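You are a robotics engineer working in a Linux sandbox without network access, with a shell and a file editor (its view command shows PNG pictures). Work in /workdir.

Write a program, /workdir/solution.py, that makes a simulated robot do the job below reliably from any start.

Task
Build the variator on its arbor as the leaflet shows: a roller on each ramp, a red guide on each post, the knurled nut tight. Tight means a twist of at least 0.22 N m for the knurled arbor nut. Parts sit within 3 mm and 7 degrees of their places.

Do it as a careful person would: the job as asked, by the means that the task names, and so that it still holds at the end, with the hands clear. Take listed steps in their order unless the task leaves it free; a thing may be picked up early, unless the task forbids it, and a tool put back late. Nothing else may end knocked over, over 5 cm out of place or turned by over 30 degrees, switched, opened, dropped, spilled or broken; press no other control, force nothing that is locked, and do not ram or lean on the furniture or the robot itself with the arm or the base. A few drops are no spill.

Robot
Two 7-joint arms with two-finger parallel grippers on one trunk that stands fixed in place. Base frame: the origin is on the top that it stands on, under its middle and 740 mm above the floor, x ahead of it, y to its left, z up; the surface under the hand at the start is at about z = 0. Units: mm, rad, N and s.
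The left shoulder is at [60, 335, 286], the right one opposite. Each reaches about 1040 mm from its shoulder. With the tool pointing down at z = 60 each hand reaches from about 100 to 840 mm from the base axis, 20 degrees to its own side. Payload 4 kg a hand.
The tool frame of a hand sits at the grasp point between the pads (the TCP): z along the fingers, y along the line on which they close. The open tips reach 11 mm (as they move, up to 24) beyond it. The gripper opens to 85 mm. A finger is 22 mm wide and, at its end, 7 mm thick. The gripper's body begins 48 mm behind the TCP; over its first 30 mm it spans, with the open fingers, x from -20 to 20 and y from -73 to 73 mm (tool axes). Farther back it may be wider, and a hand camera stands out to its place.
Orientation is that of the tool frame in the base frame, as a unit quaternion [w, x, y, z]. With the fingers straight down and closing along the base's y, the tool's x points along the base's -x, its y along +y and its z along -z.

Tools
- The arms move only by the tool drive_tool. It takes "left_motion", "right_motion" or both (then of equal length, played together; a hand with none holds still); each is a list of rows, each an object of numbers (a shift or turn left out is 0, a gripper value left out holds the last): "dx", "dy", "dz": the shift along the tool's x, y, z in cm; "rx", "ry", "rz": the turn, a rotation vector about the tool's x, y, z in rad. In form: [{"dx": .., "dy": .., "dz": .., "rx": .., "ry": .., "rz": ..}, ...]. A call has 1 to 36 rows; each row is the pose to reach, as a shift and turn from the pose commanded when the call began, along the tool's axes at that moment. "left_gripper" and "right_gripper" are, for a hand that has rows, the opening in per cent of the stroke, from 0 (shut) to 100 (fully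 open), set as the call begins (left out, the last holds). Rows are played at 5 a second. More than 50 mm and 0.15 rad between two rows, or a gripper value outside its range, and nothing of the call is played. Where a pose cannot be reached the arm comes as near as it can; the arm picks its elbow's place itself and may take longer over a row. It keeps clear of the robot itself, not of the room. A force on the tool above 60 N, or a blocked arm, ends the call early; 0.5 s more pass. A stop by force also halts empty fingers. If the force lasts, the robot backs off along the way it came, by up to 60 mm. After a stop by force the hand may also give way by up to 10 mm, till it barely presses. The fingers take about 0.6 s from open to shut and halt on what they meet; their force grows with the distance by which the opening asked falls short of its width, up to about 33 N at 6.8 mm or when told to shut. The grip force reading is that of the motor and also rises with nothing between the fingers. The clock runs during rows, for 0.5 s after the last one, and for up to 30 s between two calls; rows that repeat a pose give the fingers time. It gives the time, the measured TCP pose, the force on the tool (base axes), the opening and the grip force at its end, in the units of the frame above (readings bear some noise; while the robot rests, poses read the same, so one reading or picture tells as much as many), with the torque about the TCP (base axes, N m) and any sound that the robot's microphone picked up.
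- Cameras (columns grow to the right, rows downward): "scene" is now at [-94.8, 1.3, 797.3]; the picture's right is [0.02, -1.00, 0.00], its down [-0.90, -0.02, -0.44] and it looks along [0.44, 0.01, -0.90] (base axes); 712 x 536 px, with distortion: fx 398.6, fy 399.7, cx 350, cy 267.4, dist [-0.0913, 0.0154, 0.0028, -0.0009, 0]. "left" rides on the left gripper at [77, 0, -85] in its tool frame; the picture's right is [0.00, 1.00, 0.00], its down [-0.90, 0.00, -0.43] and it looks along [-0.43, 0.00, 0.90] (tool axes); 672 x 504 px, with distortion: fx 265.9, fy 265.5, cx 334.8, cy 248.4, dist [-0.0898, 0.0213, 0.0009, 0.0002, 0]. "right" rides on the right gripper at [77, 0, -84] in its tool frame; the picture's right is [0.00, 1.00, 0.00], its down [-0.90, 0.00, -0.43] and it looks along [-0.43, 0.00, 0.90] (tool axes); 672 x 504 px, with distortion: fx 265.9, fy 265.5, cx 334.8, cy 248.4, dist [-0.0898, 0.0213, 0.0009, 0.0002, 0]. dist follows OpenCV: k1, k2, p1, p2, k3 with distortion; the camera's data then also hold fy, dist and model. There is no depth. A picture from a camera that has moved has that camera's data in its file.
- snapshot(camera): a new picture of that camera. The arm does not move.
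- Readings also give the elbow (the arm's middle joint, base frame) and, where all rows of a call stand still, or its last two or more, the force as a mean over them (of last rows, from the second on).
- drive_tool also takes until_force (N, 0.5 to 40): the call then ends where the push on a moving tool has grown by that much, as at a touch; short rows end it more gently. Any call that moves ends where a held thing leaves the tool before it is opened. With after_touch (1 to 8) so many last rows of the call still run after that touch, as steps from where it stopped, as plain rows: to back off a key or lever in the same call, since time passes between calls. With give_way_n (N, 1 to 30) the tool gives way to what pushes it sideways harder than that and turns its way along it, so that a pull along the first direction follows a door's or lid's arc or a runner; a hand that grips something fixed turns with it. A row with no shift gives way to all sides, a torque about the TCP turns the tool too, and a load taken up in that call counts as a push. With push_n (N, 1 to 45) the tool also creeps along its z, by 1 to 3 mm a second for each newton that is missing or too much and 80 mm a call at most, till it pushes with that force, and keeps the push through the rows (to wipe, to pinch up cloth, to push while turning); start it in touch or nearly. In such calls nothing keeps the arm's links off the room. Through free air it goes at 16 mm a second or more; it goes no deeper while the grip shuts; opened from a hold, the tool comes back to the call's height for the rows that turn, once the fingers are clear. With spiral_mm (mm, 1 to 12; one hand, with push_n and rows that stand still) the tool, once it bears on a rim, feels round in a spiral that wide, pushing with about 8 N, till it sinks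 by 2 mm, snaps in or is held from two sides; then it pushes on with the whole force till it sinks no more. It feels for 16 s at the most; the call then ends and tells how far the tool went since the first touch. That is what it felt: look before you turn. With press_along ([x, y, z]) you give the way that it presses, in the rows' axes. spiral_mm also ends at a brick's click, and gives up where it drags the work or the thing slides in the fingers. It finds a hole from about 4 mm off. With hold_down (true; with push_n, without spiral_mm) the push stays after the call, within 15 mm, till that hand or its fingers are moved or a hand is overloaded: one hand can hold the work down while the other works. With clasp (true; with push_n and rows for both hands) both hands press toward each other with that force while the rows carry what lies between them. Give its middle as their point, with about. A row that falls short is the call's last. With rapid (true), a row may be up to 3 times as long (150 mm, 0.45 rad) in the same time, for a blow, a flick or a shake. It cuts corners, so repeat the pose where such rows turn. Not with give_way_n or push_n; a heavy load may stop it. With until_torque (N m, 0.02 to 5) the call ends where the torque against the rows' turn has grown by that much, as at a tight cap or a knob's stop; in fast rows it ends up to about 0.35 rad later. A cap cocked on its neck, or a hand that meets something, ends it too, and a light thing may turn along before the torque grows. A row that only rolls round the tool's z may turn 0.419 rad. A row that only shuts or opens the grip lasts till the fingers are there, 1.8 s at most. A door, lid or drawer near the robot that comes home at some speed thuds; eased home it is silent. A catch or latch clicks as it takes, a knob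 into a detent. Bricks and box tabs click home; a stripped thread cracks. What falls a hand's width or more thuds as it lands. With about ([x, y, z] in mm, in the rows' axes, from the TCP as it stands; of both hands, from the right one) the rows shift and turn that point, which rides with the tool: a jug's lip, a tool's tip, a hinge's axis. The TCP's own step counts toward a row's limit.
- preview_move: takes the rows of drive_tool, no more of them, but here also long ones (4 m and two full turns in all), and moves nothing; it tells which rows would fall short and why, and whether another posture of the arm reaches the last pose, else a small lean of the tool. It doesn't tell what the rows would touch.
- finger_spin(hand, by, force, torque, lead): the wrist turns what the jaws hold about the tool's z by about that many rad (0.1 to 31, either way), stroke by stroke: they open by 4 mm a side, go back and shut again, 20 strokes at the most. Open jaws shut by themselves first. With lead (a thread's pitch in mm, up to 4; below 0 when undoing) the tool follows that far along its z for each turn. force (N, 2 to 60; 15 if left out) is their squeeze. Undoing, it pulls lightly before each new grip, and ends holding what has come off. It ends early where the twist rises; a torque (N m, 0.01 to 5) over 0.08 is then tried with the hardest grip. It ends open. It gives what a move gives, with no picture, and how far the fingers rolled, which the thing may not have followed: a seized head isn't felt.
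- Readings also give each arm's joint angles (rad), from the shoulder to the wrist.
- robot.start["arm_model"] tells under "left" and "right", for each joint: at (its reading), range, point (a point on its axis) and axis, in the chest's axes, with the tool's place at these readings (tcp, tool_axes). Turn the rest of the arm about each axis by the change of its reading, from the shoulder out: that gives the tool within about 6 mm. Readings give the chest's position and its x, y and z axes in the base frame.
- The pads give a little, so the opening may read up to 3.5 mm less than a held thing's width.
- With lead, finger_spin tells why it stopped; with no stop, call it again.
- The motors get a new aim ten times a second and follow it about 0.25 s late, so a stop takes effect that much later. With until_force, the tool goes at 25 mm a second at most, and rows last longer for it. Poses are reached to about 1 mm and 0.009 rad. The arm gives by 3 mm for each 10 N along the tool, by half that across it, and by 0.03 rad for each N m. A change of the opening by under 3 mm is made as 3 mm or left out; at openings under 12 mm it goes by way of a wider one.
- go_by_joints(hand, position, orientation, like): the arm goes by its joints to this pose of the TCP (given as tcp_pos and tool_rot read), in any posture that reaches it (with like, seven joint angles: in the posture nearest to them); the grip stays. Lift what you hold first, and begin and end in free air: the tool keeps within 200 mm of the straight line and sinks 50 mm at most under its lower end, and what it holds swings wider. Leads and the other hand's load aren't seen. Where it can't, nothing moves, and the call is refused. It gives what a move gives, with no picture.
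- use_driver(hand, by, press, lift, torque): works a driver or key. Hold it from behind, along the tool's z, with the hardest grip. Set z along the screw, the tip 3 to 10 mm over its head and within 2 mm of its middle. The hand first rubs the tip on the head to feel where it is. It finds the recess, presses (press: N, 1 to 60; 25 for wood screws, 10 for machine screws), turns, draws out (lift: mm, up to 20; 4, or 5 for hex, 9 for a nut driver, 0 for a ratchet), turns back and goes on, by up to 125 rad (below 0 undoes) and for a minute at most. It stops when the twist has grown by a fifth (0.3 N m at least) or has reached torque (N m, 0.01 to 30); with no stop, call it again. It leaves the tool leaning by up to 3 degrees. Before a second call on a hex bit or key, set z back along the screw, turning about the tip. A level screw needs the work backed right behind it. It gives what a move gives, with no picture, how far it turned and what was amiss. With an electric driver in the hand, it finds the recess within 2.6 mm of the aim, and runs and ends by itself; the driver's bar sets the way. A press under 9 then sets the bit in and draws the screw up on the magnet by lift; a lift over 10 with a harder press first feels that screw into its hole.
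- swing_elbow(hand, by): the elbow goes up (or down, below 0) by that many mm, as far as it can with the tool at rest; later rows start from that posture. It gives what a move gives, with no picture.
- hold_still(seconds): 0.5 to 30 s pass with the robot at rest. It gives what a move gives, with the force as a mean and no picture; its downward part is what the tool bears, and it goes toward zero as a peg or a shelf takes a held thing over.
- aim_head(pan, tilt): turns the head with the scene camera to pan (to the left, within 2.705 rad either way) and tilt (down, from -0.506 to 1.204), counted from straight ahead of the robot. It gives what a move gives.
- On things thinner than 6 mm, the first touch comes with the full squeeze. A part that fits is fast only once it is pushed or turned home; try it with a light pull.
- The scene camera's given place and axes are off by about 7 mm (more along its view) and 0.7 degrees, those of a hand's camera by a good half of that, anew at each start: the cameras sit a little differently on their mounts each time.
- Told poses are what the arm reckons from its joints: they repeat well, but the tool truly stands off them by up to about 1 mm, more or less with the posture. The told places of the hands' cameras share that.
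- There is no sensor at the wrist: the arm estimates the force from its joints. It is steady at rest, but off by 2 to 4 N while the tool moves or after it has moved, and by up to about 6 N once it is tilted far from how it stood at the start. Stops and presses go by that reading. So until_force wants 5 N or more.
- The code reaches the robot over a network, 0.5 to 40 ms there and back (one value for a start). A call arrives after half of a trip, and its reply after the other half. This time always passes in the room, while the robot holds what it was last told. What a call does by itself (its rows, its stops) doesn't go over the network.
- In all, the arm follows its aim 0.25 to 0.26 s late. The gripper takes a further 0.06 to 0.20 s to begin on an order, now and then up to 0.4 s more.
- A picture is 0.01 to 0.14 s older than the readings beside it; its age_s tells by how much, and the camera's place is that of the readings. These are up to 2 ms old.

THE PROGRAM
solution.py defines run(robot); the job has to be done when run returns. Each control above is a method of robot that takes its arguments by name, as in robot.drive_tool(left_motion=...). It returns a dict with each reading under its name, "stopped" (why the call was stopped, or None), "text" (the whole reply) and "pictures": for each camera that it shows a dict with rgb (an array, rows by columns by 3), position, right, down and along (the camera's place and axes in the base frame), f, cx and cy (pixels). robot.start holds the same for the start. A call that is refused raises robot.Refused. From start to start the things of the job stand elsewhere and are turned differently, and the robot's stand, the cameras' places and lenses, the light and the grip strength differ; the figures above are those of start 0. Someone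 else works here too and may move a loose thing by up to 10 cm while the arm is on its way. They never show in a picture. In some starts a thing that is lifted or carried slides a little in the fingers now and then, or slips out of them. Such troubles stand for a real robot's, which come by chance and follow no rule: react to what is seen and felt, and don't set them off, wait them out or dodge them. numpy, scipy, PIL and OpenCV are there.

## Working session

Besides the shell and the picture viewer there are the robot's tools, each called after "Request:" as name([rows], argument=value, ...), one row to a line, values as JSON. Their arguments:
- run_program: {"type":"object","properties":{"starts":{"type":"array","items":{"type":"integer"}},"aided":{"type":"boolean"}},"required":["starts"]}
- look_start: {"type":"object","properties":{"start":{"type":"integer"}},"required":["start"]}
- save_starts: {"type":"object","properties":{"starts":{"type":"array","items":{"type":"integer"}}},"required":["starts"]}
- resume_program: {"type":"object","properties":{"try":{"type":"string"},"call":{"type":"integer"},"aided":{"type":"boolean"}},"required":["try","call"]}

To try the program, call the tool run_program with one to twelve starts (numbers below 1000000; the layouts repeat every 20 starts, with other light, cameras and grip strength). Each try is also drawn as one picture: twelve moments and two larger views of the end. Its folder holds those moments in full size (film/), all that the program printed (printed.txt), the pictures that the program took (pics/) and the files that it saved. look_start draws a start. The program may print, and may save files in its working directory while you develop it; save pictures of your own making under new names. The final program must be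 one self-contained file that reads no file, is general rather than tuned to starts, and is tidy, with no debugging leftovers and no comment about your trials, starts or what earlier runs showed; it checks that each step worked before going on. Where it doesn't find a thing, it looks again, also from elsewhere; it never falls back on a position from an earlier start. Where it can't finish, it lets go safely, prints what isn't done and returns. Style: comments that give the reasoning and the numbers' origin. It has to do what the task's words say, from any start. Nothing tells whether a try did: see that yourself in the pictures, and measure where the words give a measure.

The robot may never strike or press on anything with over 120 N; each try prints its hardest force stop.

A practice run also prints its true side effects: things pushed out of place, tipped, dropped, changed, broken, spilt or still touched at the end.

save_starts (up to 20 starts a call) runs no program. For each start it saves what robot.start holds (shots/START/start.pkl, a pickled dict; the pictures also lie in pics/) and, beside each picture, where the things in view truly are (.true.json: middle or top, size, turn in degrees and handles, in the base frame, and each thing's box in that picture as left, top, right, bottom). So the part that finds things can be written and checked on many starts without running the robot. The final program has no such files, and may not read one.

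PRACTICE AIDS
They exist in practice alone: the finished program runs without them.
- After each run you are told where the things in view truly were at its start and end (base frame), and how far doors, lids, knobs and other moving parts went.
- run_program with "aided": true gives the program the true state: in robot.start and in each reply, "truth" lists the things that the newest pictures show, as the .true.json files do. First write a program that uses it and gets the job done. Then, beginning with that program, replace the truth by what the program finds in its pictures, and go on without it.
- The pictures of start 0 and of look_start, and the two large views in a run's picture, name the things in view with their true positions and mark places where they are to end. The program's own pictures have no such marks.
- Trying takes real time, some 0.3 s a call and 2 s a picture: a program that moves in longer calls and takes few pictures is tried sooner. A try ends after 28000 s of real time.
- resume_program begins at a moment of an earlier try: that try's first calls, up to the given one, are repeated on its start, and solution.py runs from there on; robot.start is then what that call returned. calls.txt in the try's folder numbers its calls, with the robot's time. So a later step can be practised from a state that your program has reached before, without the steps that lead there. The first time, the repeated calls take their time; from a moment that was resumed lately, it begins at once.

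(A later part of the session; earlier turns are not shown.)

```bash
cd /workdir && cat src/10_geometry.py src/20_shapes.py src/25_kinds.py
```

```text
from contextlib import suppress
from functools import cached_property, lru_cache
from itertools import product

import cv2
import numpy as np
from scipy.linalg import eigvalsh
from scipy.ndimage import maximum_filter
from scipy.optimize import least_squares
from scipy.spatial.transform import Rotation

PI = np.pi
UP = np.array([0.0, 0.0, 1.0])


# ---------------------------------------------------------------- poses
# A pose is a 4 x 4 matrix; lengths are in mm and angles in rad.

def pose(position=(0, 0, 0), turn=(0, 0, 0)):
    """Pose from a position and a rotation vector or rotation matrix."""
    T = np.eye(4)
    turn = np.asarray(turn, float)
    T[:3, :3] = cv2.Rodrigues(turn)[0] if turn.ndim == 1 else turn
    T[:3, 3] = position
    return T


def shift(x=0.0, y=0.0, z=0.0):
    return pose((x, y, z))


def spin(x=0.0, y=0.0, z=0.0):
    return pose(turn=(x, y, z))


def apply(T, points):
    return np.asarray(points, float) @ T[:3, :3].T + T[:3, 3]


def inverse(T):
    return np.linalg.inv(T)


def rotvec(R):
    return Rotation.from_matrix(R[:3, :3]).as_rotvec()


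def unit(v):
    v = np.asarray(v, float)
    return v / np.maximum(np.linalg.norm(v, axis=-1, keepdims=True), 1e-9)


def wrap(angle, period=2 * PI):
    return (angle + period / 2) % period - period / 2


def heading(v):
    return np.arctan2(v[1], v[0])


def slant(axis):
    """Angle between a unit vector and the vertical."""
    return np.arccos(np.clip(axis[..., 2], -1, 1))


def apart(A, B):
    """Level distance between two poses."""
    return np.linalg.norm(A[:2, 3] - B[:2, 3])


def grid(*axes):
    return np.stack(np.meshgrid(*axes, indexing="ij"), -1).reshape(-1, len(axes))


def steps(reach, step):
    """Values from -reach to reach that include 0."""
    n = int(round(reach / step))
    return np.arange(-n, n + 1) * step


# ---------------------------------------------------------------- shapes

class Shape:
    """A thing's model: solids that hide what is behind them, and edges that show in pictures."""

    def __init__(self, spacing=1.5):
        self.spacing = spacing              # between the samples along an edge
        self.points = np.zeros((0, 3))      # samples of the sharp edges
        self.tangents = np.zeros((0, 3))
        self.walls = []                     # round walls: their outline depends on the view
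        self.tubes = []
        self.boxes = []

    def _edge(self, points, tangents):
        self.points = np.vstack([self.points, points])
        self.tangents = np.vstack([self.tangents, np.broadcast_to(tangents, points.shape)])
        return self

    def line(self, a, b, frame=np.eye(4)):
        a, b = apply(frame, a), apply(frame, b)
        n = max(1, int(np.linalg.norm(b - a) / self.spacing))
        return self._edge(a + np.outer((np.arange(n) + 1) / (n + 1), b - a), unit(b - a))

    def outline(self, corners, frame=np.eye(4), closed=True):
        for a, b in zip(corners, corners[1:] + corners[:1] * closed):
            self.line(a, b, frame)
        return self

    def circle(self, radius, z, start=0.0, end=2 * PI, frame=np.eye(4)):
        n = max(8, int((end - start) * radius / self.spacing))
        a = start + (end - start) * (np.arange(n) + 0.5) / n
        points = np.c_[radius * np.cos(a), radius * np.sin(a), np.full(n, z)]
        tangents = np.c_[-np.sin(a), np.cos(a), np.zeros(n)]
        return self._edge(apply(frame, points), tangents @ frame[:3, :3].T)

    def wall(self, radius, low, high):
        self.walls.append((radius, np.arange(low + self.spacing / 2, high, self.spacing)))
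        return self

    def tube(self, inner, outer, low, high):
        self.tubes.append((inner, outer, low, high))
        return self

    def box(self, low, high, frame=np.eye(4)):
        self.boxes.append((np.array(low, float), np.array(high, float), inverse(frame)))
        return self

    def edges(self, eye):
        """Edge samples and their directions for a camera at eye (own axes)."""
        points, tangents = [self.points], [self.tangents]
        for radius, z in self.walls:
            out = np.hypot(eye[0], eye[1])
            if out > 1.5 * radius:
                for a in heading(eye) + np.array([-1, 1]) * np.arccos(radius / out):
                    points.append(grid([radius * np.cos(a)], [radius * np.sin(a)], z))
                    tangents.append(np.tile(UP, (len(z), 1)))
        return np.vstack(points), np.vstack(tangents)

    def hides(self, points, eye, grow):
        """Which points lie behind the solids, grown by grow, for a camera at eye (own axes)."""
        def behind(low, high, into=np.eye(4)):
            p = apply(into, points)
            ray = apply(into, eye) - p + 1e-9
            a, b = (low - grow - p) / ray, (high + grow - p) / ray
            return np.maximum(np.minimum(a, b).max(1), 0) < np.minimum(np.maximum(a, b).min(1), 1)

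        hidden = np.zeros(len(points), bool)
        if not behind(*self.bounds).any():
            return hidden
        for box in self.boxes:
            hidden |= behind(*box)
        ray = eye - points + 1e-9
        nearest = -(points[:, :2] * ray[:, :2]).sum(1) / (ray[:, :2] ** 2).sum(1)
        for inner, outer, low, high in self.tubes:
            a, b = (low - grow - points[:, 2]) / ray[:, 2], (high + grow - points[:, 2]) / ray[:, 2]
            a, b = np.clip(np.minimum(a, b), 0, 1), np.clip(np.maximum(a, b), 0, 1)
            at_a, at_b, least = (np.hypot(*(points[:, :2] + t[:, None] * ray[:, :2]).T)
                                 for t in (a, b, np.clip(nearest, a, b)))
            hidden |= (b > a) & (least < outer + grow) & (np.maximum(at_a, at_b) > inner - grow)
        return hidden

    def gap(self, points):
        """Distance of each point (own axes) from the solids; below 0 inside them."""
        beyond = [np.maximum(low - p, p - high)
                  for low, high, into in self.boxes for p in [apply(into, points)]]
        r, z = np.hypot(points[:, 0], points[:, 1]), points[:, 2]
        beyond += [np.c_[np.maximum((inner or -outer) - r, r - outer), np.maximum(low - z, z - high)]
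                   for inner, outer, low, high in self.tubes]
        return np.min([np.linalg.norm(np.maximum(b, 0), axis=1) + np.minimum(b.max(1), 0)
                       for b in beyond], axis=0)

    def bulk(self, step):
        """Points all through the solids, for tests of clearance."""
        def span(a, b):
            return np.linspace(a, b, max(2, int(np.ceil((b - a) / step)) + 1))
        cloud = [apply(inverse(into), grid(*map(span, low, high))) for low, high, into in self.boxes]
        for inner, outer, low, high in self.tubes:
            r, a, z = grid(span(inner, outer), span(0, 2 * PI * outer) / outer, span(low, high)).T
            cloud.append(np.c_[r * np.cos(a), r * np.sin(a), z])
        return np.vstack(cloud)

    @cached_property
    def bounds(self):
        corners = [apply(inverse(into), grid(*zip(low, high))) for low, high, into in self.boxes]
        corners += [[(-outer, -outer, low), (outer, outer, high)] for _, outer, low, high in self.tubes]
        return np.vstack(corners).min(0), np.vstack(corners).max(0)


# ---------------------------------------------------------------- the kit
# Sizes were measured on the parts. They are the kit's own; where things stand is always looked up.

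THIRDS = [spin(z=PI + k * 2 * PI / 3) for k in range(3)]    # posts and notches, x pointing outward
SIXTHS = [spin(z=PI / 6 + k * PI / 3) for k in range(6)]    # roller pockets, likewise
BOARD_TOP = 12.0


def ring(inner, outer, height, bevel=0.0):
    """A ring about z with its middle at the origin; its outer edges may be bevelled."""
    top = height / 2
    shape = Shape(1.0).tube(inner, outer, bevel - top, top - bevel).wall(outer, bevel - top, top - bevel)
    if bevel:
        shape.tube(inner, outer - bevel, -top, top).circle(outer, top - bevel).circle(outer, bevel - top)
    for z in (-top, top):
        shape.circle(inner, z).circle(outer - bevel, z)
    return shape


def pulley_shape():
    """Origin at its foot: hub, rim, flange, three posts and the walls of six roller pockets."""
    shape = Shape().tube(12.5, 15.5, 0, 28).tube(46.8, 49.5, 12, 28).tube(12.5, 53.6, 9.3, 11.3)
    shape.tube(15.5, 46.8, 11, 12).circle(12.5, 28).circle(46.7, 28).circle(49.7, 28.3).circle(53.7, 11.3)
    for pocket in SIXTHS:
        for y in (-7.6, 7.6):
            shape.line((17, y, 20), (40, y, 20), pocket)
        shape.box((21, 7.6, 12), (44, 12.1, 19.1), pocket).box((21, -12.1, 12), (44, -7.6, 19.1), pocket)
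        shape.box((28, -7.5, 12), (45, 7.5, 19.1), pocket @ spin(z=PI / 6))
    for post in THIRDS:
        shape.box((37, -2.5, 19), (47.1, 2.5, 40), post)
        shape.outline([(37.5, -1.4, 42), (46.6, -1.4, 42), (46.6, 1.4, 42), (37.5, 1.4, 42)], post)
        for y in (-2.5, 2.5):
            shape.line((37, y, 39.6), (37, y, 20), post).line((47.1, y, 39.6), (47.1, y, 28), post)
    return shape


def plate_shape():
    """Origin at its foot: a hub on a disc with three notches."""
    shape = Shape().tube(7.9, 13, 0, 11.75).tube(7.9, 22, 0, 4.9).tube(7.9, 31.85, 0, 3.8)
    shape.circle(7.9, 11.75).circle(13, 11.75)
    edge = np.arcsin(6.3 / 45.7)
    for notch in THIRDS:
        shape.circle(45.7, 3.45, edge, 2 * PI / 3 - edge, notch)
        shape.outline([(45.2, -6.3, 3.45), (31.85, -6.3, 3.8), (31.85, 6.3, 3.8), (45.2, 6.3, 3.45)],
                      notch, closed=False)
        for a in (0.36, 0.82, 1.28, 1.74):
            shape.box((25, -9.5, 0), (44.6, 9.5, 3.4), notch @ spin(z=a))
    return shape


def guide_shape():
    """Origin at its middle: a wide head above a narrow foot, with a slot that opens toward x."""
    shape = Shape(1.0).box((-6, -9, 0), (-2, 9, 8.5)).box((-6, -6, -8.5), (-2, 6, 8.5))
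    shape.outline([(-6, -9, 8.5), (6, -9, 8.5), (6, -2.9, 8.5), (-2, -2.9, 8.5),
                   (-2, 2.9, 8.5), (6, 2.9, 8.5), (6, 9, 8.5), (-6, 9, 8.5)])
    shape.line((-6, -4, -8.5), (-6, 4, -8.5))
    for side in (-1, 1):
        slot, foot, head = side * 2.9, side * 6, side * 9
        shape.box((-6, min(slot, head), 0), (6, max(slot, head), 8.5))
        shape.box((-6, min(slot, foot), -8.5), (6, max(slot, foot), 8.5))
        shape.outline([(-6, head, 8.5), (-6, head, 0), (6, head, 0), (6, head, 8.5)], closed=False)
        shape.line((-6, side * 4.5, -8.5), (6, side * 4.5, -8.5))
        for x in (-6, 6):
            shape.outline([(x, head, 0), (x, foot, 0), (x, foot, -7)], closed=False)
        for x in (-2, 6):
            shape.line((x, slot, 8.5), (x, slot, -7.5))
    return shape


def arbor_shape():
    """Origin on the table under its axis: base with four screws, collar, shaft and thread."""
    shape = Shape(2.0).box((-60, -65, BOARD_TOP), (60, 65, 27.3))
    shape.outline([(-60, -65, 27.3), (60, -65, 27.3), (60, 65, 27.3), (-60, 65, 27.3)])
    for x, y in grid([-50, 50], [-55, 55]):
        shape.circle(4.3, 28.2, frame=shift(x, y))
    shape.tube(0, 22, 27.3, 51.2).circle(22, 51.2).wall(22, 28, 51)
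    shape.tube(0, 7.5, 51.2, 98.5).wall(7.5, 52, 98.5).tube(0, 6, 98.5, 113).wall(6, 100, 112)
    return shape


def board_shape():
    """The board that the arbor is cleated to, in the arbor's axes."""
    shape = Shape(6.0).box((-147, -350, 0), (129, 350, BOARD_TOP))
    return shape.outline([(x, y, BOARD_TOP) for x, y in ((-147, -350), (129, -350), (129, 350), (-147, 350))])


def leaflet_shape():
    """Origin on the table under the middle of its lower edge; it leans back by 30 degrees."""
    face = shift(z=0.5) @ spin(y=PI / 6)
    shape = Shape(6.0).box((0, -210, 0), (60, 210, 305), face)
    return shape.outline([(0, -210, 0), (0, 210, 0), (0, 210, 305), (0, -210, 305)], face)


ARBOR, BOARD, LEAFLET = arbor_shape(), board_shape(), leaflet_shape()
CLEATS = Shape().box((-69, -31, 0), (69, 31, 21)).box((-31, -74, 0), (31, 74, 21))
TABLE = Shape().box((-2000, -2000, -100), (2000, 2000, 0))


# ---------------------------------------------------------------- the hand (tool axes)

CAMERA = np.array([77.0, 0.0, -85.0])


def fingertip(width):
    """How far the tips stand beyond the TCP. They swing on 57.5 mm links.

    That is 11 mm when open, and 0.7 mm more by which the arm hangs lower than it reckons."""
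    return np.sqrt(57.5 ** 2 - (width / 2 - 5.5) ** 2) - 32.3


@lru_cache(maxsize=None)
def fingers(width):
    """Pads, their backs, the links and the palm at a width in whole mm."""
    tip, y = fingertip(width), width / 2
    shape = Shape().box((-20, -40, -100), (20, 40, -48))
    for side in (np.eye(4), spin(z=PI)):
        shape.box((-11, y, tip - 37.5), (11, y + 7, tip), side)
        shape.box((-7.5, y + 7, tip - 37.5), (7.5, y + 12, tip - 6), side)
        shape.box((-20, y, -100), (20, min(73, y + 45), tip - 36), side)
    return shape


@lru_cache(maxsize=None)
def hand_points(width):
    """Points through the fingers (close together), the camera and the wrist."""
    pads, rest = Shape(), Shape()
    for box in fingers(width).boxes:
        (pads if box[1][0] < 12 else rest).boxes.append(box)
    rest.box((38, -45, -118), (101, 45, -82)).box((38, -45, -190), (80, 45, -165)).tube(38, 42, -350, -100)
    return np.vstack([pads.bulk(4.0), rest.bulk(18.0)])


# ---------------------------------------------------------------- kinds of parts

OUTWARD = spin(x=PI)        # a tool with its fingers down and its camera toward x
UPRIGHT, ON_EDGE = np.eye(4), spin(y=PI / 2)


def yaws(count, period=2 * PI):
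    return [spin(z=period * k / count) for k in range(count)]


def tilts(*rings):
    """Turns that tip z by each (angle, number of directions)."""
    return [T @ spin(y=angle) for angle, count in rings for T in yaws(count)]


def grips(width, height, frames, lean, depths, offsets=(0,)):
    """Ways to hold a part: (tool pose in its axes, width, cost).

    The pads close along a frame's y on a point of the part's axis at this height. The tool leans
    about y by up to lean, the tips pass the point by a depth, and the pads may sit to one side."""
    return [(shift(z=height) @ frame @ spin(y=tip) @ OUTWARD @ shift(offset, 0, depth - fingertip(width)),
             width, 0.5 * depths.index(depth) + 0.08 * abs(offset) + 0.2 * abs(wrap(tip, PI / 2)))
            for frame, tip, depth, offset in product(frames, steps(lean, PI / 12), depths, offsets)]


class Kind:
    """What is common to all parts of one sort."""

    def __init__(self, name, shape, holds, rests=(UPRIGHT,), askew=(), twins=(), colour=None, count=1, drop=0.0):
        self.name, self.shape, self.colour, self.count = name, shape, colour, count
        self.holds = holds
        self.drop = drop        # how far above its seat it may be let go, where the fingers reach no lower
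        self.rests = rests      # the ways it lies on a level top; the first is the way it is fitted
        self.round = not shape.boxes
        # Turns of a part that leans on something, and turns that leave it looking the same.
        self.askew = askew or tilts((0.35, 6), (0.7, 12), (1.1, 16), (PI / 2, 24))
        self.twins = np.array(twins or [flip @ T for flip in (UPRIGHT, spin(y=PI)) for T in yaws(24)])
        self.cloud = shape.bulk(4.0)
        self.radius = np.hypot(*self.cloud[:, :2].T).max()
        self.middle = np.mean(shape.bounds, axis=0) * UP

    def lying(self, turn, point):
        """Its pose when it is turned so and rests on a level top at point."""
        return pose(point) @ shift(z=-apply(turn, self.cloud)[:, 2].min()) @ turn

    def turns(self, thorough):
        """Turns to try on pictures; they lie 15 degrees apart about the vertical."""
        if self.round:
            return [UPRIGHT] + self.askew if thorough else [UPRIGHT] + tilts((PI / 2, 24))[:12] * (len(self.rests) > 1)
        about = yaws(24 // len(self.twins), 2 * PI / len(self.twins))
        return [T @ rest for rest in self.rests for T in about] + self.askew * thorough

    def tidy(self, T):
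        """The same pose of a round part, written with its z upward and its y level."""
        if not self.round:
            return T
        axis = T[:3, 2] * (1 if T[2, 2] >= 0 else -1)
        return pose(T[:3, 3]) @ spin(z=heading(axis)) @ spin(y=slant(axis))


ACROSS, BY_ENDS, BY_HUB = [UPRIGHT], [spin(x=PI / 2)], yaws(8, 2 * PI / 3)
SIDES, CORNERS = (0, -4, 4), (0, -4, 4, -8, 8)
LEANING_DISC = [lean @ T for lean in tilts((0.2, 6), (0.45, 10)) for T in yaws(10, 2 * PI / 3)]

SPACER = Kind("spacer", ring(7.8, 18, 5), grips(36, 0, ACROSS, 0.8, (4.5, 2.5, 0), CORNERS),
              colour="yellow", drop=6)
BOSS = Kind("drive boss", ring(8, 12, 33, 0.8),
            grips(24, 3, ACROSS, PI / 2, (5, 2.5), CORNERS) + grips(33, 0, BY_ENDS, 0, (6, 3), SIDES),
            rests=(UPRIGHT, ON_EDGE))
PULLEY = Kind("pulley", pulley_shape(), grips(31, 24, BY_HUB, 0.5, (3.6, 1.0, -1.2)),
              askew=LEANING_DISC, twins=yaws(3))
# In the pulley the fingers have to stay above the hub, so a roller is taken by the top of its ends.
# The shallowest holds are for one that has fallen into the pulley the wrong way.
ROLLER = Kind("roller", ring(3, 9, 14),
              grips(14, 0, BY_ENDS, 0, (-3.5, 2, -5.5), CORNERS)
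              + grips(18, 0, ACROSS, PI / 2, (4, 1.5, -1, -3.2), CORNERS),
              rests=(ON_EDGE, UPRIGHT), colour="yellow", count=6, drop=6)
PLATE = Kind("ramp plate", plate_shape(), grips(26, 9, BY_HUB, 0.3, (3.2, 0.4)),
             askew=LEANING_DISC, twins=yaws(3))
# A guide may lie on any of its six faces; on its side it may also tip onto its foot by 24 degrees.
GUIDE = Kind("guide", guide_shape(),
             grips(18, 4.25, yaws(2), PI, (3.2, 1), CORNERS)
             + grips(12, 0, [spin(z=PI / 2), spin(z=-PI / 2)], PI, (4, 1.5), CORNERS)
             + grips(17, 0, [spin(x=PI / 2), spin(x=-PI / 2)], PI, (4, 1.5), CORNERS),
             rests=(UPRIGHT, spin(y=PI / 2), spin(y=-PI / 2), spin(x=PI / 2), spin(x=-PI / 2),
                    spin(x=1.15), spin(x=-1.15), spin(x=PI)),
             askew=[lean @ T for T in yaws(15)
                    for lean in tilts((0.4, 7), (0.8, 12), (1.2, 15), (1.6, 16), (2.0, 15), (2.4, 11), (2.8, 6))],
             twins=yaws(1), colour="red", count=3, drop=1.5)
# The pads splay at their very ends and may squeeze a thin part out, so the washer is taken deep.
WASHER = Kind("washer", ring(6.6, 15, 3), grips(30, 0, ACROSS, 0.8, (6, 4, 2, 0), CORNERS), drop=4)
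NUT = Kind("nut", ring(6.8, 17, 15, 1.7), grips(34, 0, ACROSS, PI / 2, (5.5, 2.5, 0), CORNERS),
           rests=(UPRIGHT, ON_EDGE))
ORDER = [SPACER, BOSS, PULLEY, ROLLER, PLATE, GUIDE, WASHER, NUT]       # as the leaflet lists them

SHOULDER, SHAFT_TOP = 98.5, 114.0       # where the shaft narrows to its thread, and where that ends
# Heights on the arbor: its collar ends at 52 mm, and each part adds its own thickness.
STACK = {SPACER: 54.5, BOSS: 73.5, PULLEY: 57.0, PLATE: 90.0, WASHER: 103.5, NUT: 112.5}
```

```bash
cd /workdir && cat src/30_vision.py
```

```text
# ---------------------------------------------------------------- pictures

class View:
    """One picture, with the camera's pose and what of the hand stands in its way."""

    def __init__(self, picture, fix=np.eye(4), hand=()):
        u, _, v = np.linalg.svd(np.array([picture[k] for k in ("right", "down", "along")], float).T)
        self.told = pose(picture["position"], u @ v)
        self.pose = self.told @ fix
        self.focal = np.array([picture["f"], picture.get("fy", picture["f"])])
        self.middle = np.array([picture["cx"], picture["cy"]])
        self.lens = picture.get("dist", np.zeros(5))
        self.rgb = np.asarray(picture["rgb"], np.uint8)
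        self.hand = list(hand)
        # The grain: what is left of the brightness after taking off its local mean.
        grey = self.rgb.mean(2, dtype=np.float32)
        self.grain = 1.5 * float(np.median(np.abs(grey - cv2.blur(grey, (3, 3))))) + 0.3
        self._cache = {}

    @property
    def eye(self):
        return self.pose[:3, 3]

    def project(self, points):
        """Pixels of points; those that are far out of view go to (-99, -99)."""
        c = (points - self.eye) @ self.pose[:3, :3]
        depth = np.maximum(c[..., 2], 1e-3)
        x, y = c[..., 0] / depth, c[..., 1] / depth
        k1, k2, p1, p2, k3 = self.lens
        r2 = np.minimum(x * x + y * y, 4.0)
        scale = 1 + r2 * (k1 + r2 * (k2 + r2 * k3))
        flat = np.stack([x * scale + 2 * p1 * x * y + p2 * (r2 + 2 * x * x),
                         y * scale + 2 * p2 * x * y + p1 * (r2 + 2 * y * y)], -1)
        return np.where((r2 < 4.0)[..., None], flat * self.focal + self.middle, -99.0)

    def ray(self, pixel):
        flat = (np.reshape(pixel, (1, 1, 2)) - self.middle) / self.focal
        return unit(self.pose[:3, :3] @ [*cv2.undistortPoints(flat, np.eye(3), np.array(self.lens, float))[0, 0], 1])

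    def onto(self, pixel, height):
        """Where a pixel's ray meets a level plane."""
        ray = self.ray(pixel)
        return self.eye + ray * (height - self.eye[2]) / ray[2]

    def within(self, pixels, border=4):
        return ((pixels > border) & (pixels < np.array(self.rgb.shape[1::-1]) - 1 - border)).all(-1)

    def sees(self, points, others=()):
        """Which points are in the picture and behind neither the hand nor the (shape, pose) others."""
        seen = self.within(self.project(points))
        for things, grow in ((self.hand, 0.6), (others, -0.3)):
            for shape, T in things:
                back = inverse(T)
                seen &= ~shape.hides(apply(back, points), apply(back, self.eye), grow)
        return seen

    def layer(self, name, *args):
        """A derived picture, made once."""
        if (name, args) not in self._cache:
            self._cache[name, args] = getattr(self, "_" + name)(*args)
        return self._cache[name, args]

    def _smooth(self):
        return cv2.GaussianBlur(self.rgb.astype(np.float32), (0, 0), 0.6)

    def _colour(self, name):
        """How surely each pixel has this colour, 0 to 1. Ratios of channels hold in light and shade.

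        The limits for red and yellow lie halfway between those parts and the wood. The blue is
        so dull that a colour cast can mimic it, so it counts from the picture's usual colour."""
        red, green, blue = np.log(self.layer("smooth") + 8).transpose(2, 0, 1)
        excess = {"red": red - green - 0.43, "yellow": green - blue - 0.52,
                  "blue": blue - green - np.median(blue - green) - 0.22}[name]
        return np.clip(0.5 + excess / 0.2, 0, 1)

    def _field(self, blur):
        """Each pixel's edge direction as a vector of twice its angle, of length up to 1.

        Metal shows brighter or darker than its ground from view to view, so only an edge's
        direction is used, not its sign; changes as weak as the grain fade out."""
        smooth = self.layer("smooth")
        gx, gy = cv2.Scharr(smooth, -1, 1, 0) / 32, cv2.Scharr(smooth, -1, 0, 1) / 32
        field = np.dstack([(gx * gx - gy * gy).sum(2), (2 * gx * gy).sum(2)])
        field /= ((gx * gx + gy * gy).sum(2) + (3 + 1.5 * self.grain) ** 2)[..., None]
        return cv2.GaussianBlur(field, (0, 0), blur) if blur else field

    def _clutter(self):
        """High where edges run in many directions, as on any part; straight edges and wood grain cancel."""
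        field = self.layer("field", 0)
        return (cv2.GaussianBlur(np.linalg.norm(field, axis=2), (0, 0), 6)
                - np.linalg.norm(cv2.GaussianBlur(field, (0, 0), 6), axis=2))


def sample(image, pixels, how=cv2.INTER_LINEAR):
    """Values of a picture at an (n, m, 2) array of pixels."""
    return cv2.remap(image, np.asarray(pixels, np.float32), None, how)


def visible_edges(shape, T, view, others=()):
    """The shape's edge samples that the view shows: points, their pixels, and the normals there."""
    eye = apply(inverse(T), view.eye)
    own, tangents = shape.edges(eye)
    free = ~shape.hides(own, eye, -0.25)
    points, tangents = apply(T, own[free]), tangents[free] @ T[:3, :3].T
    # An edge that points nearly at the camera has no usable direction in the picture.
    keep = view.sees(points, others) & (np.abs((unit(points - view.eye) * tangents).sum(1)) < 0.94)
    points, tangents = points[keep], tangents[keep]
    pixels = view.project(points)
    return points, pixels, unit(view.project(points + 0.1 * tangents) - pixels)[:, ::-1] * [1, -1]


def agreement(view, pixels, normals, blur):
    """How well the picture's edges at (n, m, 2) pixels run across the m normals: -1 to 1."""
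    x, y = normals.astype(np.float32).T
    field = sample(view.layer("field", blur), pixels)
    return field[..., 0] * (x * x - y * y) + field[..., 1] * (2 * x * y)


def match(shape, T, views, others=()):
    """Share of the shape's edges that the views show in their places: about 0 to 1.

    The worse direction in each picture counts, so that one long edge of the board, say, makes no match."""
    total, count = 0.0, 20
    for view in views:
        _, pixels, normals = visible_edges(shape, T, view, others)
        found = agreement(view, pixels[None], normals, 0)[0] if len(pixels) else np.zeros(0)
        shown, due = normals.T * found @ normals, normals.T @ normals + 2 * np.eye(2)
        total += len(pixels) * (0.7 * eigvalsh(shown, due)[0] + 0.3 * np.trace(shown) / np.trace(due))
        count += len(pixels)
    return total / count


def search(shape, poses, offsets, views, blur, others=()):
    """For each pose its best shift among the offsets: a list of (score, pose), best first."""
    middle = np.mean([T[:3, 3] for T in poses], axis=0)
    moves = [(view.project(middle + offsets) - view.project(middle))[:, None].astype(np.float32) for view in views]
    results = []
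    for T in poses:
        total, count = np.zeros(len(offsets)), 10
        for view, move in zip(views, moves):
            _, pixels, normals = visible_edges(shape, T, view, others)
            if len(pixels):
                every = 1 + len(pixels) // 70
                total += every * agreement(view, pixels[::every].astype(np.float32) + move,
                                           normals[::every], blur).sum(1)
                count += len(pixels)
        best = total.argmax()
        results.append((total[best] / count, shift(*offsets[best]) @ T))
    return sorted(results, key=lambda r: -r[0])


def edge_offsets(view, pixels, normals, reach):
    """From each pixel along its normal: the way to the likeliest edge, and its weight (0 to 1)."""
    along = steps(reach + 1.5, 0.5)
    line = sample(view.layer("smooth"), pixels[:, None] + along[:, None] * normals[:, None],
                  cv2.INTER_CUBIC)
    slope = np.linalg.norm(line[:, 2:] - line[:, :-2], axis=2)
    before, at, after = slope[:, :-2], slope[:, 1:-1], slope[:, 2:]
    along = along[2:-2]
    merit = np.sqrt(at) * np.exp(-(along / reach) ** 2) * ((at >= before) & (at > after))
    pick = np.arange(len(pixels)), merit.argmax(1)
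    before, at, after = before[pick], at[pick], after[pick]
    fine = 0.25 * (after - before) / np.maximum(2 * at - before - after, 1e-6)
    weight = (merit[pick] > 0) * at ** 2 / (at ** 2 + (8 + 3 * view.grain) ** 2)
    return along[pick[1]] + np.clip(fine, -0.25, 0.25), weight


def edge_equations(shape, T, view, reach, others=()):
    """Linear equations for a small motion of the shape (shift, turn about its origin; base axes).

    Gives rows, the offsets in pixels that they should make, and weights in which stray edges
    count little."""
    points, pixels, normals = visible_edges(shape, T, view, others)
    if not len(points):
        return np.zeros((0, 6)), np.zeros(0), np.zeros(0)
    offsets, weights = edge_offsets(view, pixels, normals, reach)
    pull = np.stack([((view.project(points + 0.1 * e) - pixels) * normals).sum(1) * 10
                     for e in np.eye(3)], 1)
    rows = np.hstack([pull, np.cross(points - T[:3, 3], pull)])
    return rows, offsets, weights / (1 + (offsets / (0.45 * reach)) ** 2)


def fit(shape, T, views, slack, reach=3.0, others=(), axes=np.eye(3)):
    """Draw the shape onto the pictures' edges, starting up to reach pixels off.

    slack: how far it is expected to be off, as three shifts and three turns along axes."""
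    basis = np.kron(np.eye(2), axes) * np.asarray(slack, float)
    moved = np.zeros(6)
    for now in np.r_[np.geomspace(reach, 1.5, 4), 1.5, 1.5]:
        rows, offsets, weights = map(np.concatenate, zip(
            *(edge_equations(shape, T, view, now, others) for view in views)))
        rows = rows @ basis
        # Neighbouring samples err together, so each counts as a measure good to one pixel.
        step = np.linalg.solve(rows.T * weights @ rows + np.eye(6), rows.T @ (weights * offsets) - moved)
        moved += step
        step = basis @ step
        T = pose(T[:3, 3] + step[:3], pose(turn=step[3:])[:3, :3] @ T[:3, :3])
    return T
```

```bash
cd /workdir && cat src/40_arm.py src/50_bench.py
```

```text
# ---------------------------------------------------------------- the arms

class Miss(Exception):
    """A step did not work; the work is looked at anew and the step is tried again."""


UPPER_ARM, FOREARM, WRIST = 420.8, 314.4, 309.5     # link lengths, from the arm model's joints
ROW_MM, ROW_RAD = 40.0, 0.125                       # a little under the limits of a row


def blend(A, B, share):
    """The pose that lies this share of the way from A to B."""
    return pose(A[:3, 3] + share * (B[:3, 3] - A[:3, 3]),
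                pose(turn=share * rotvec(B @ inverse(A)))[:3, :3] @ A[:3, :3])


def differ(A, B):
    """Distance and angle between two poses."""
    return np.linalg.norm(A[:3, 3] - B[:3, 3]), np.linalg.norm(rotvec(B @ inverse(A)))


class Arm:
    """One arm with its gripper and camera."""

    def __init__(self, robot, name):
        self.robot, self.name = robot, name
        foot, shoulder = robot.start["arm_model"][name]["point"][:2]
        self.shoulder = np.array([foot[0], foot[1], shoulder[2]]) + robot.start["chest position"]
        self.side = np.sign(self.shoulder[1])
        self.fix = np.eye(4)        # from the camera's told pose to its true one
        self.load = None            # the part in the fingers
        self.grip = None            # the tool's pose in that part's axes
        self.span = None            # the part's width between the pads
        self.barred = []            # poses that it could not get to
        self.read(robot.start)

    def read(self, reply):
        w, *xyz = reply[self.name + "_tool_rot"]
        self.tcp = pose(reply[self.name + "_tcp_pos"], Rotation.from_quat([*xyz, w]).as_matrix())
        self.aim = self.tcp         # the commanded pose, which rows count from
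        self.width = reply[self.name + "_width"]
        self.force = np.array(reply[self.name + "_force"])  #DEV
        self.wound = self.side * reply[self.name + "_joint angles"][6]      # about the tool's roll
        return reply

    def holding(self):
        """Whether the jaws stand at the load's width; the pads give by up to 3.5 mm."""
        return -4 < self.width - self.span < 2

    def check_grip(self):
        if self.load and not self.holding():
            raise Miss(f"the {self.load.kind.name} has slipped out of the fingers")

    def look(self):
        hand = [(fingers(int(round(self.width))), self.tcp)]
        return View(self.robot.snapshot(camera=self.name)["pictures"][self.name], self.fix, hand)

    # -- reach

    def stretch(self, T):
        """For an array of tool poses, how far each joint is from the middle (0) to the end (1) of its range.

        The joints are worked out for an elbow that stays up. Where they near their ends the arm
        swings its elbow low instead, and nothing keeps that off the table."""
        z, y = T[:, :3, 2], T[:, :3, 1]
        wrist = T[:, :3, 3] - WRIST * z - self.shoulder
        span, along = np.linalg.norm(wrist, axis=1), unit(wrist)
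        level = unit(np.cross(UP, along))
        dip = np.arccos(np.clip((FOREARM ** 2 + span ** 2 - UPPER_ARM ** 2) / (2 * FOREARM * span), -1, 1))
        fore = along * np.cos(dip)[:, None] - np.cross(along, level) * np.sin(dip)[:, None]
        hinge = unit(np.cross(fore, z))
        bend = np.arccos(np.clip((fore * z).sum(1), -1, 1))
        twist = np.arccos(np.clip((level * hinge).sum(1), -1, 1))
        roll = np.arccos(np.clip(-(hinge * y).sum(1), -1, 1))
        inward = -self.side * np.arctan2(wrist[:, 1], wrist[:, 0])
        return np.abs([(span - 490) / 230, (bend - 1.07) / 0.88, twist / 1.9, roll / 2.45,
                       (inward - 0.1) / 1.5, np.minimum(np.hypot(*wrist[:, :2].T) - 400, 0) / 190])

    def strain(self, T):
        """How awkward each of an array of tool poses is; infinite where it is out of reach."""
        shares = self.stretch(T)
        return np.where(shares.max(0) < 1, (shares ** 6).sum(0) + 0.1 * shares[3] ** 2, np.inf)

    def facing(self, point, roll=0.0, lean=(0.0, 0.0)):
        """Tool pose at a point. Roll and lean count from the arm's own direction to that point."""
        return (pose(point) @ spin(z=heading(point - self.shoulder)) @ spin(*lean)
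                @ OUTWARD @ spin(z=roll))

    def polar(self, T, wound=0.0):
        """A pose as the wrist's bearing and distance, the TCP's height, the lean and the roll.

        Paths that are even in these go round the arm's foot and never wind up the last joint."""
        wrist = T[:3, 3] - WRIST * T[:3, 2] - self.shoulder
        R = spin(z=-heading(wrist)) @ T
        lean = unit(np.cross(-UP, R[:3, 2])) * slant(-R[:3, 2])
        roll = wound + wrap(heading((OUTWARD @ spin(*-lean) @ R)[:3, 0]) - wound)
        return np.array([heading(wrist), np.hypot(*wrist[:2]), T[2, 3], *lean[:2], roll])

    @property
    def posture(self):
        """The present pose in those terms. The last joint tells which way round a roll near half a turn is."""
        return self.polar(self.aim, self.wound)

    def unpolar(self, values):
        bearing, distance, height, lean_x, lean_y, roll = values
        T = spin(z=bearing) @ shift(distance) @ spin(lean_x, lean_y) @ OUTWARD @ spin(z=roll) @ shift(z=WRIST)
        return shift(*self.shoulder[:2], height - T[2, 3]) @ T

    # -- motion

    def rows(self, poses):
        rows, turn = [], np.zeros(3)
        for S in inverse(self.aim) @ np.array(poses):
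            # Past half a turn the rotation vector has to go on growing instead of flipping.
            short = rotvec(S)
            turn = min(short, short - 2 * PI * unit(short), key=lambda r: np.linalg.norm(r - turn))
            rows.append(dict(zip(("dx", "dy", "dz", "rx", "ry", "rz"), np.r_[S[:3, 3] / 10, turn].tolist())))
            if np.linalg.norm(turn) > 5.4:
                break
        return {self.name + "_motion": rows}

    def drive(self, poses, width=None, free=True, **how):
        """Play poses as rows, and tell why the call was stopped, if it was."""
        order = self.rows(poses)
        if width is not None:
            order[self.name + "_gripper"] = float(np.clip(width / 0.85, 0, 100))
        way = differ(self.aim, poses[-1])[0]
        stopped = self.read(self.robot.drive_tool(**order, **how))["stopped"]
        if not stopped and differ(self.tcp, poses[-1])[0] > 8:
            stopped = "it fell short"
        if not stopped:
            # The commanded pose is not told. It is reckoned along, and in free air drawn toward the
            # reading: only a little after short moves, since the joints stick by up to a millimetre.
            self.aim = blend(poses[-1], self.tcp, free * min(0.8, 0.15 + way / 300))
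        return stopped

    def follow(self, path, width=None, pace=1.0):
        """Go along path(0..1) in free air, starting and stopping gently."""
        shares = np.linspace(0, 1, 41)
        poses = [path(s) for s in shares]
        effort = np.cumsum([0] + [np.max(np.divide(differ(a, b), (ROW_MM, ROW_RAD))) / pace + 1e-6
                                  for a, b in zip(poses, poses[1:])])
        calls = int(np.ceil(effort[-1] / 20))
        count = int(effort[-1] / calls) + 3
        speed = np.minimum(np.minimum(np.arange(1, count + 1), np.arange(count, 0, -1)), 2.0)
        for call in range(calls):
            marks = (call + np.cumsum(speed) / speed.sum()) * effort[-1] / calls
            poses = [path(s) for s in np.interp(marks, effort, shares)]
            stopped = self.drive(poses, width)
            self.check_grip()
            if stopped:
                self.barred.append(path(1))
                raise Miss(f"the {self.name} arm was held up: {stopped}")

    def move(self, goal, width=None, pace=1.0):
        start = self.aim
        self.follow(lambda s: blend(start, goal, s), width, pace)

    def allowed(self, poses):
        """Whether the robot itself finds all these poses in reach and clear of its own body."""
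        return not any("fall short" in key for key in self.robot.preview_move(**self.rows(poses)))

    def feel(self, goal, way, force, step):
        """Come to goal from the side that way points to, in rows of this step; tell if a touch ended it.

        The tool trails its aim by up to a millimetre, but steadily while it keeps its direction.
        So the rows count from the reading, and the first of them takes that error out."""
        while True:
            self.aim = self.tcp
            length = (self.tcp[:3, 3] - goal[:3, 3]) @ way
            count = max(1, int(np.ceil(length / step)))
            poses = [pose(way * length * (1 - (k + 1) / count)) @ goal for k in range(min(count, 36))]
            stopped = self.drive(poses, free=False, until_force=force)
            self.check_grip()
            if stopped or count <= 36:
                return bool(stopped)

    def jaws(self, width):
        self.drive([self.aim], width, free=False)


# ---------------------------------------------------------------- the bench

class Part:
    def __init__(self, kind):
        self.kind = kind
        self.pose = None        # where it was last seen or put
        self.fitted = False     # seen in its seat
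        self.tight = False      # the nut only: its twist has been felt
        self.staged = 0         # times that it was set down to be gripped anew
        self.poked = 0          # times that it was dragged for want of room


class Bench:
    """What is known of the work place, and the ways of the arms through it."""

    def __init__(self, robot):
        self.arms = [Arm(robot, name) for name in ("left", "right")]
        self.active = None      # the arm that is not parked
        self.parts = [Part(kind) for kind in ORDER for _ in range(kind.count)]
        # The robot's trunk and the arms' feet.
        self.body = [(Shape().tube(0, 55, 0, 800), np.eye(4))]
        self.body += [(Shape().tube(0, 48, 0, 340), pose([*arm.shoulder[:2], 0])) for arm in self.arms]
        self.arbor = self.board = self.leaflet = None
        self.snags = []         # tool poses at which a grip failed, as on a peg or chock, which are not modelled

    def of(self, kind):
        return [part for part in self.parts if part.kind is kind]

    @property
    def floors(self):
        return [(TABLE, np.eye(4))] + [(BOARD, self.board)] * (self.board is not None)

    @property
    def screens(self):
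        """The tall things that no part can lie on."""
        return self.body + [(LEAFLET, self.leaflet)] * (self.leaflet is not None)

    def solids(self, but=None):
        """(shape, pose) of all that stands on the table or the board, but for one part."""
        things = [(ARBOR, self.arbor), (CLEATS, self.arbor)]
        things += [(part.kind.shape, part.pose) for part in self.parts if part is not but]
        return self.screens + [thing for thing in things if thing[1] is not None]

    def floor(self, points):
        """Height of what a part would lie on there: table, board, arbor base, pulley or plate."""
        heights = np.zeros(points.shape[:-1])
        for (low, high, _), T in ((BOARD.boxes[0], self.board), (ARBOR.boxes[0], self.arbor)):
            p = apply(inverse(T), points)[..., :2]
            heights[((p > low[:2]) & (p < high[:2])).all(-1)] = high[2]
        for part, top in zip(self.of(PULLEY) + self.of(PLATE), (11.3, 3.5)):
            if part.fitted:
                heights[np.linalg.norm(points[..., :2] - part.pose[:2, 3], axis=-1) < 48] = part.pose[2, 3] + top
        return heights

    def room(self, points, solids, least=30.0):
        """Least distance of the points from these solids, as far as it is under least."""
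        for shape, T in solids:
            own = apply(inverse(T), points)
            low, high = shape.bounds
            near = own[((own > low - least) & (own < high + least)).all(1)]
            if len(near):
                least = min(least, shape.gap(near).min())
        return least

    def freedom(self, arm, T, width):
        """Room round the hand at a pose, and round what it holds."""
        points = hand_points(int(round(width)))
        if arm.load:
            points = np.vstack([points, apply(inverse(arm.grip), arm.load.kind.cloud)])
        return self.room(apply(T, points), self.floors + self.solids(arm.load))

    def route(self, arm, goal, width):
        """The lowest arch from the arm's pose to goal that is in reach and clear, or None."""
        a, b = arm.posture, arm.polar(goal)
        ends = np.array([self.freedom(arm, T, width) for T in (arm.aim, goal)])
        limits = np.maximum(arm.stretch(arm.aim[None]), 1) + 0.05
        shares = np.linspace(0, 1, int(np.clip(np.abs((b - a) / (0.05, 20, 20, 0.1, 0.1, 0.2)).max(), 5, 35)) + 1)
        # An arch may also draw the wrist toward 450 mm from the foot, away from the leaflet and the trunk.
        for rise, draw in sorted(grid([0, 25, 60, 110, 170], [0, 0.5, 1]), key=lambda arch: arch @ (1, 45)):
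            def path(s):
                values = a + (b - a) * s * s * (3 - 2 * s)
                values[1:3] += np.sin(PI * s) * np.array([draw * (450 - values[1]), rise])
                return arm.unpolar(values)
            poses = np.array([path(s) for s in shares[1:]])
            # The arm lags and cuts corners, so it keeps 18 mm off things, except near the ends.
            ways = np.linalg.norm(poses[:, None, :3, 3] - [arm.aim[:3, 3], goal[:3, 3]], axis=2)
            needs = np.minimum((ends + 0.15 * ways).min(1), 19) - 1
            if ((arm.stretch(poses) < limits).all()
                    and all(self.freedom(arm, T, width) > need for T, need in zip(poses, needs))
                    and arm.allowed(poses)):
                return path
        return None

    def travel(self, arm, goal, width=None):
        """Take an arm to goal; one arm works at a time, so the other is parked first."""
        if self.active not in (None, arm):
            self.park(self.active)
        self.active, widest = arm, max(arm.width, width or 0)
        path = self.route(arm, goal, widest)
        if path is None:
            # No single arch does it, so the way is split at an easy pose high above the bench.
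            bearing, _, _, _, _, roll = (arm.posture + arm.polar(goal)) / 2
            path = self.route(arm, arm.unpolar((bearing, 420, 200, 0, 0, roll)), widest)
            if path is not None:
                arm.follow(path)
                path = self.route(arm, goal, widest)
        if path is None:
            arm.barred.append(goal)
            raise Miss(f"no clear way for the {arm.name} arm")
        arm.follow(path, width)

    def park(self, arm):
        """Out to its own side, where it is clear of the work and out of the pictures."""
        self.travel(arm, arm.facing(arm.shoulder + (170, arm.side * 250, 0)))
        self.active = None


# ---------------------------------------------------------------- the arbor and the cameras

def blobs(mask, least=4):
    """Middles of a mask's patches in pixels, the largest first."""
    _, _, stats, middles = cv2.connectedComponentsWithStats(mask.astype(np.uint8))
    return [middles[k] for k in np.argsort(-stats[:, 4]) if k and stats[k, 4] >= least]


def find_arbor(view):
    """The arbor's pose in a picture from the head, or None. Its base is the one large blue thing."""
    best, found = 0.4, None
    for pixel in blobs(view.layer("colour", "blue") > 0.5, 300)[:8]:
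        x, y, _ = view.onto(pixel, 28)
        poses = [pose((x, y, 0), (0, 0, yaw)) for yaw in steps(0.7, 0.05)]
        T = search(ARBOR, poses, grid(steps(24, 2), steps(24, 2), [0]), [view], 1.0)[0][1]
        T = fit(ARBOR, T, [view], (5, 5, 0, 0, 0, 0.05))
        score = match(ARBOR, T, [view])
        if score > best:
            best, found = score, T
    return found


def find_leaflet(view, arbor):
    """The leaflet's pose in the arbor's axes, from a picture from the head.

    That camera's told pose is rough, so the board's outline serves as the ruler."""
    board = fit(BOARD, arbor, [view], (3, 3, 15, 0.01, 0.01, 0.02), 6)
    poses = [board @ pose((x, y, 0), (0, 0, yaw))
             for x, y, yaw in grid(np.arange(120, 260, 20), steps(200, 40), steps(0.2, 0.04))]
    found = search(LEAFLET, poses, grid(steps(10, 3.3), steps(20, 4), [0]), [view], 1.5)[:8]
    found = [fit(LEAFLET, T, [view], (10, 10, 1, 0.005, 0.01, 0.03), 4) for _, T in found]
    return inverse(board) @ max(found, key=lambda T: match(LEAFLET, T, [view]))


# Roll, lean and the arbor's place in tool axes for the views that measure a hand camera's mount.
# Rolls show its place across the tool, leans its place along it, and offsets how it is turned.
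MOUNT_VIEWS = [(0.0, (0, 0), (45, 0, 150)), (0.0, (0, 0), (40, 95, 125)), (0.0, (0, 0), (40, -95, 125)),
               (0.9, (0.3, 0), (55, 0, 125)), (1.9, (0, 0), (25, 30, 135)), (0.4, (0, 0.35), (60, -30, 125)),
               (-0.9, (-0.3, 0), (55, 0, 125)), (-1.9, (0, 0), (25, -30, 135))]


def adjust(views, guesses, fix, arbor):
    """The camera's mount and the arbor's pose that agree best with all views. Corrects the views."""
    sights = []
    for view, seen in zip(views, guesses):
        for pixels in (6, 2):
            seen = fit(ARBOR, seen, [view], (10, 10, 10, 0.03, 0.03, 0.03), pixels)
        rows, _, weights = edge_equations(ARBOR, seen, view, 1.5)
        # A view errs by its edges (a pixel each) and by the arm's own pose (0.3 mm, 2 mrad).
        doubt = np.linalg.inv(rows.T * weights @ rows + 1e-3 * np.eye(6))
        doubt += np.diag(np.repeat([0.3, 0.002], 3) ** 2)
        sights.append((view, seen, np.linalg.cholesky(np.linalg.inv(doubt)).T))

    def poses(p):
        return pose(p[:3], p[3:6]), pose((*p[6:8], 0), (0, 0, p[8]))

    def misfit(p):
        fix, arbor = poses(p)
        errors = [p[:6] / (4, 4, 6, 0.01, 0.01, 0.01)]
        for view, seen, weight in sights:
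            due = view.pose @ inverse(view.told @ fix) @ arbor
            errors.append(weight @ np.r_[due[:3, 3] - seen[:3, 3], rotvec(due @ inverse(seen))])
        return np.concatenate(errors)

    start = np.r_[fix[:3, 3], rotvec(fix), arbor[:2, 3], heading(arbor[:3, 0])]
    fix, arbor = poses(least_squares(misfit, start, x_scale="jac", loss="huber", f_scale=2.0).x)
    for view in views:
        view.pose = view.told @ fix
    return fix, arbor


def calibrate(bench, arm):
    """Measure a hand camera's mount and the arbor's pose together.

    The told mount is off by about 5 mm, and the guides have half a millimetre of play."""
    views, arbor = [], bench.arbor
    for roll, lean, place in MOUNT_VIEWS:
        try:
            bench.travel(arm, arm.facing(apply(arbor, (0, 0, 28)), roll, lean) @ shift(*np.negative(place)), 85)
        except Miss:
            continue
        view = arm.look()
        near = steps(15 if views else 39, 1.5)
        score, seen = search(ARBOR, [arbor @ spin(z=yaw) for yaw in steps(0.04, 0.02)],
                             grid(near, near, [0]), [view], 1.5)[0]
        if score > 0.12:
            arm.fix, arbor = adjust(views + [view], [arbor] * len(views) + [seen], arm.fix, arbor)
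            views.append(view)
    views = [view for view in views if match(ARBOR, arbor, [view]) > 0.35]
    if len(views) < 4:
        raise Miss(f"the {arm.name} camera did not see the arbor well enough")
    arm.fix, bench.arbor = adjust(views, [arbor] * len(views), arm.fix, arbor)
```

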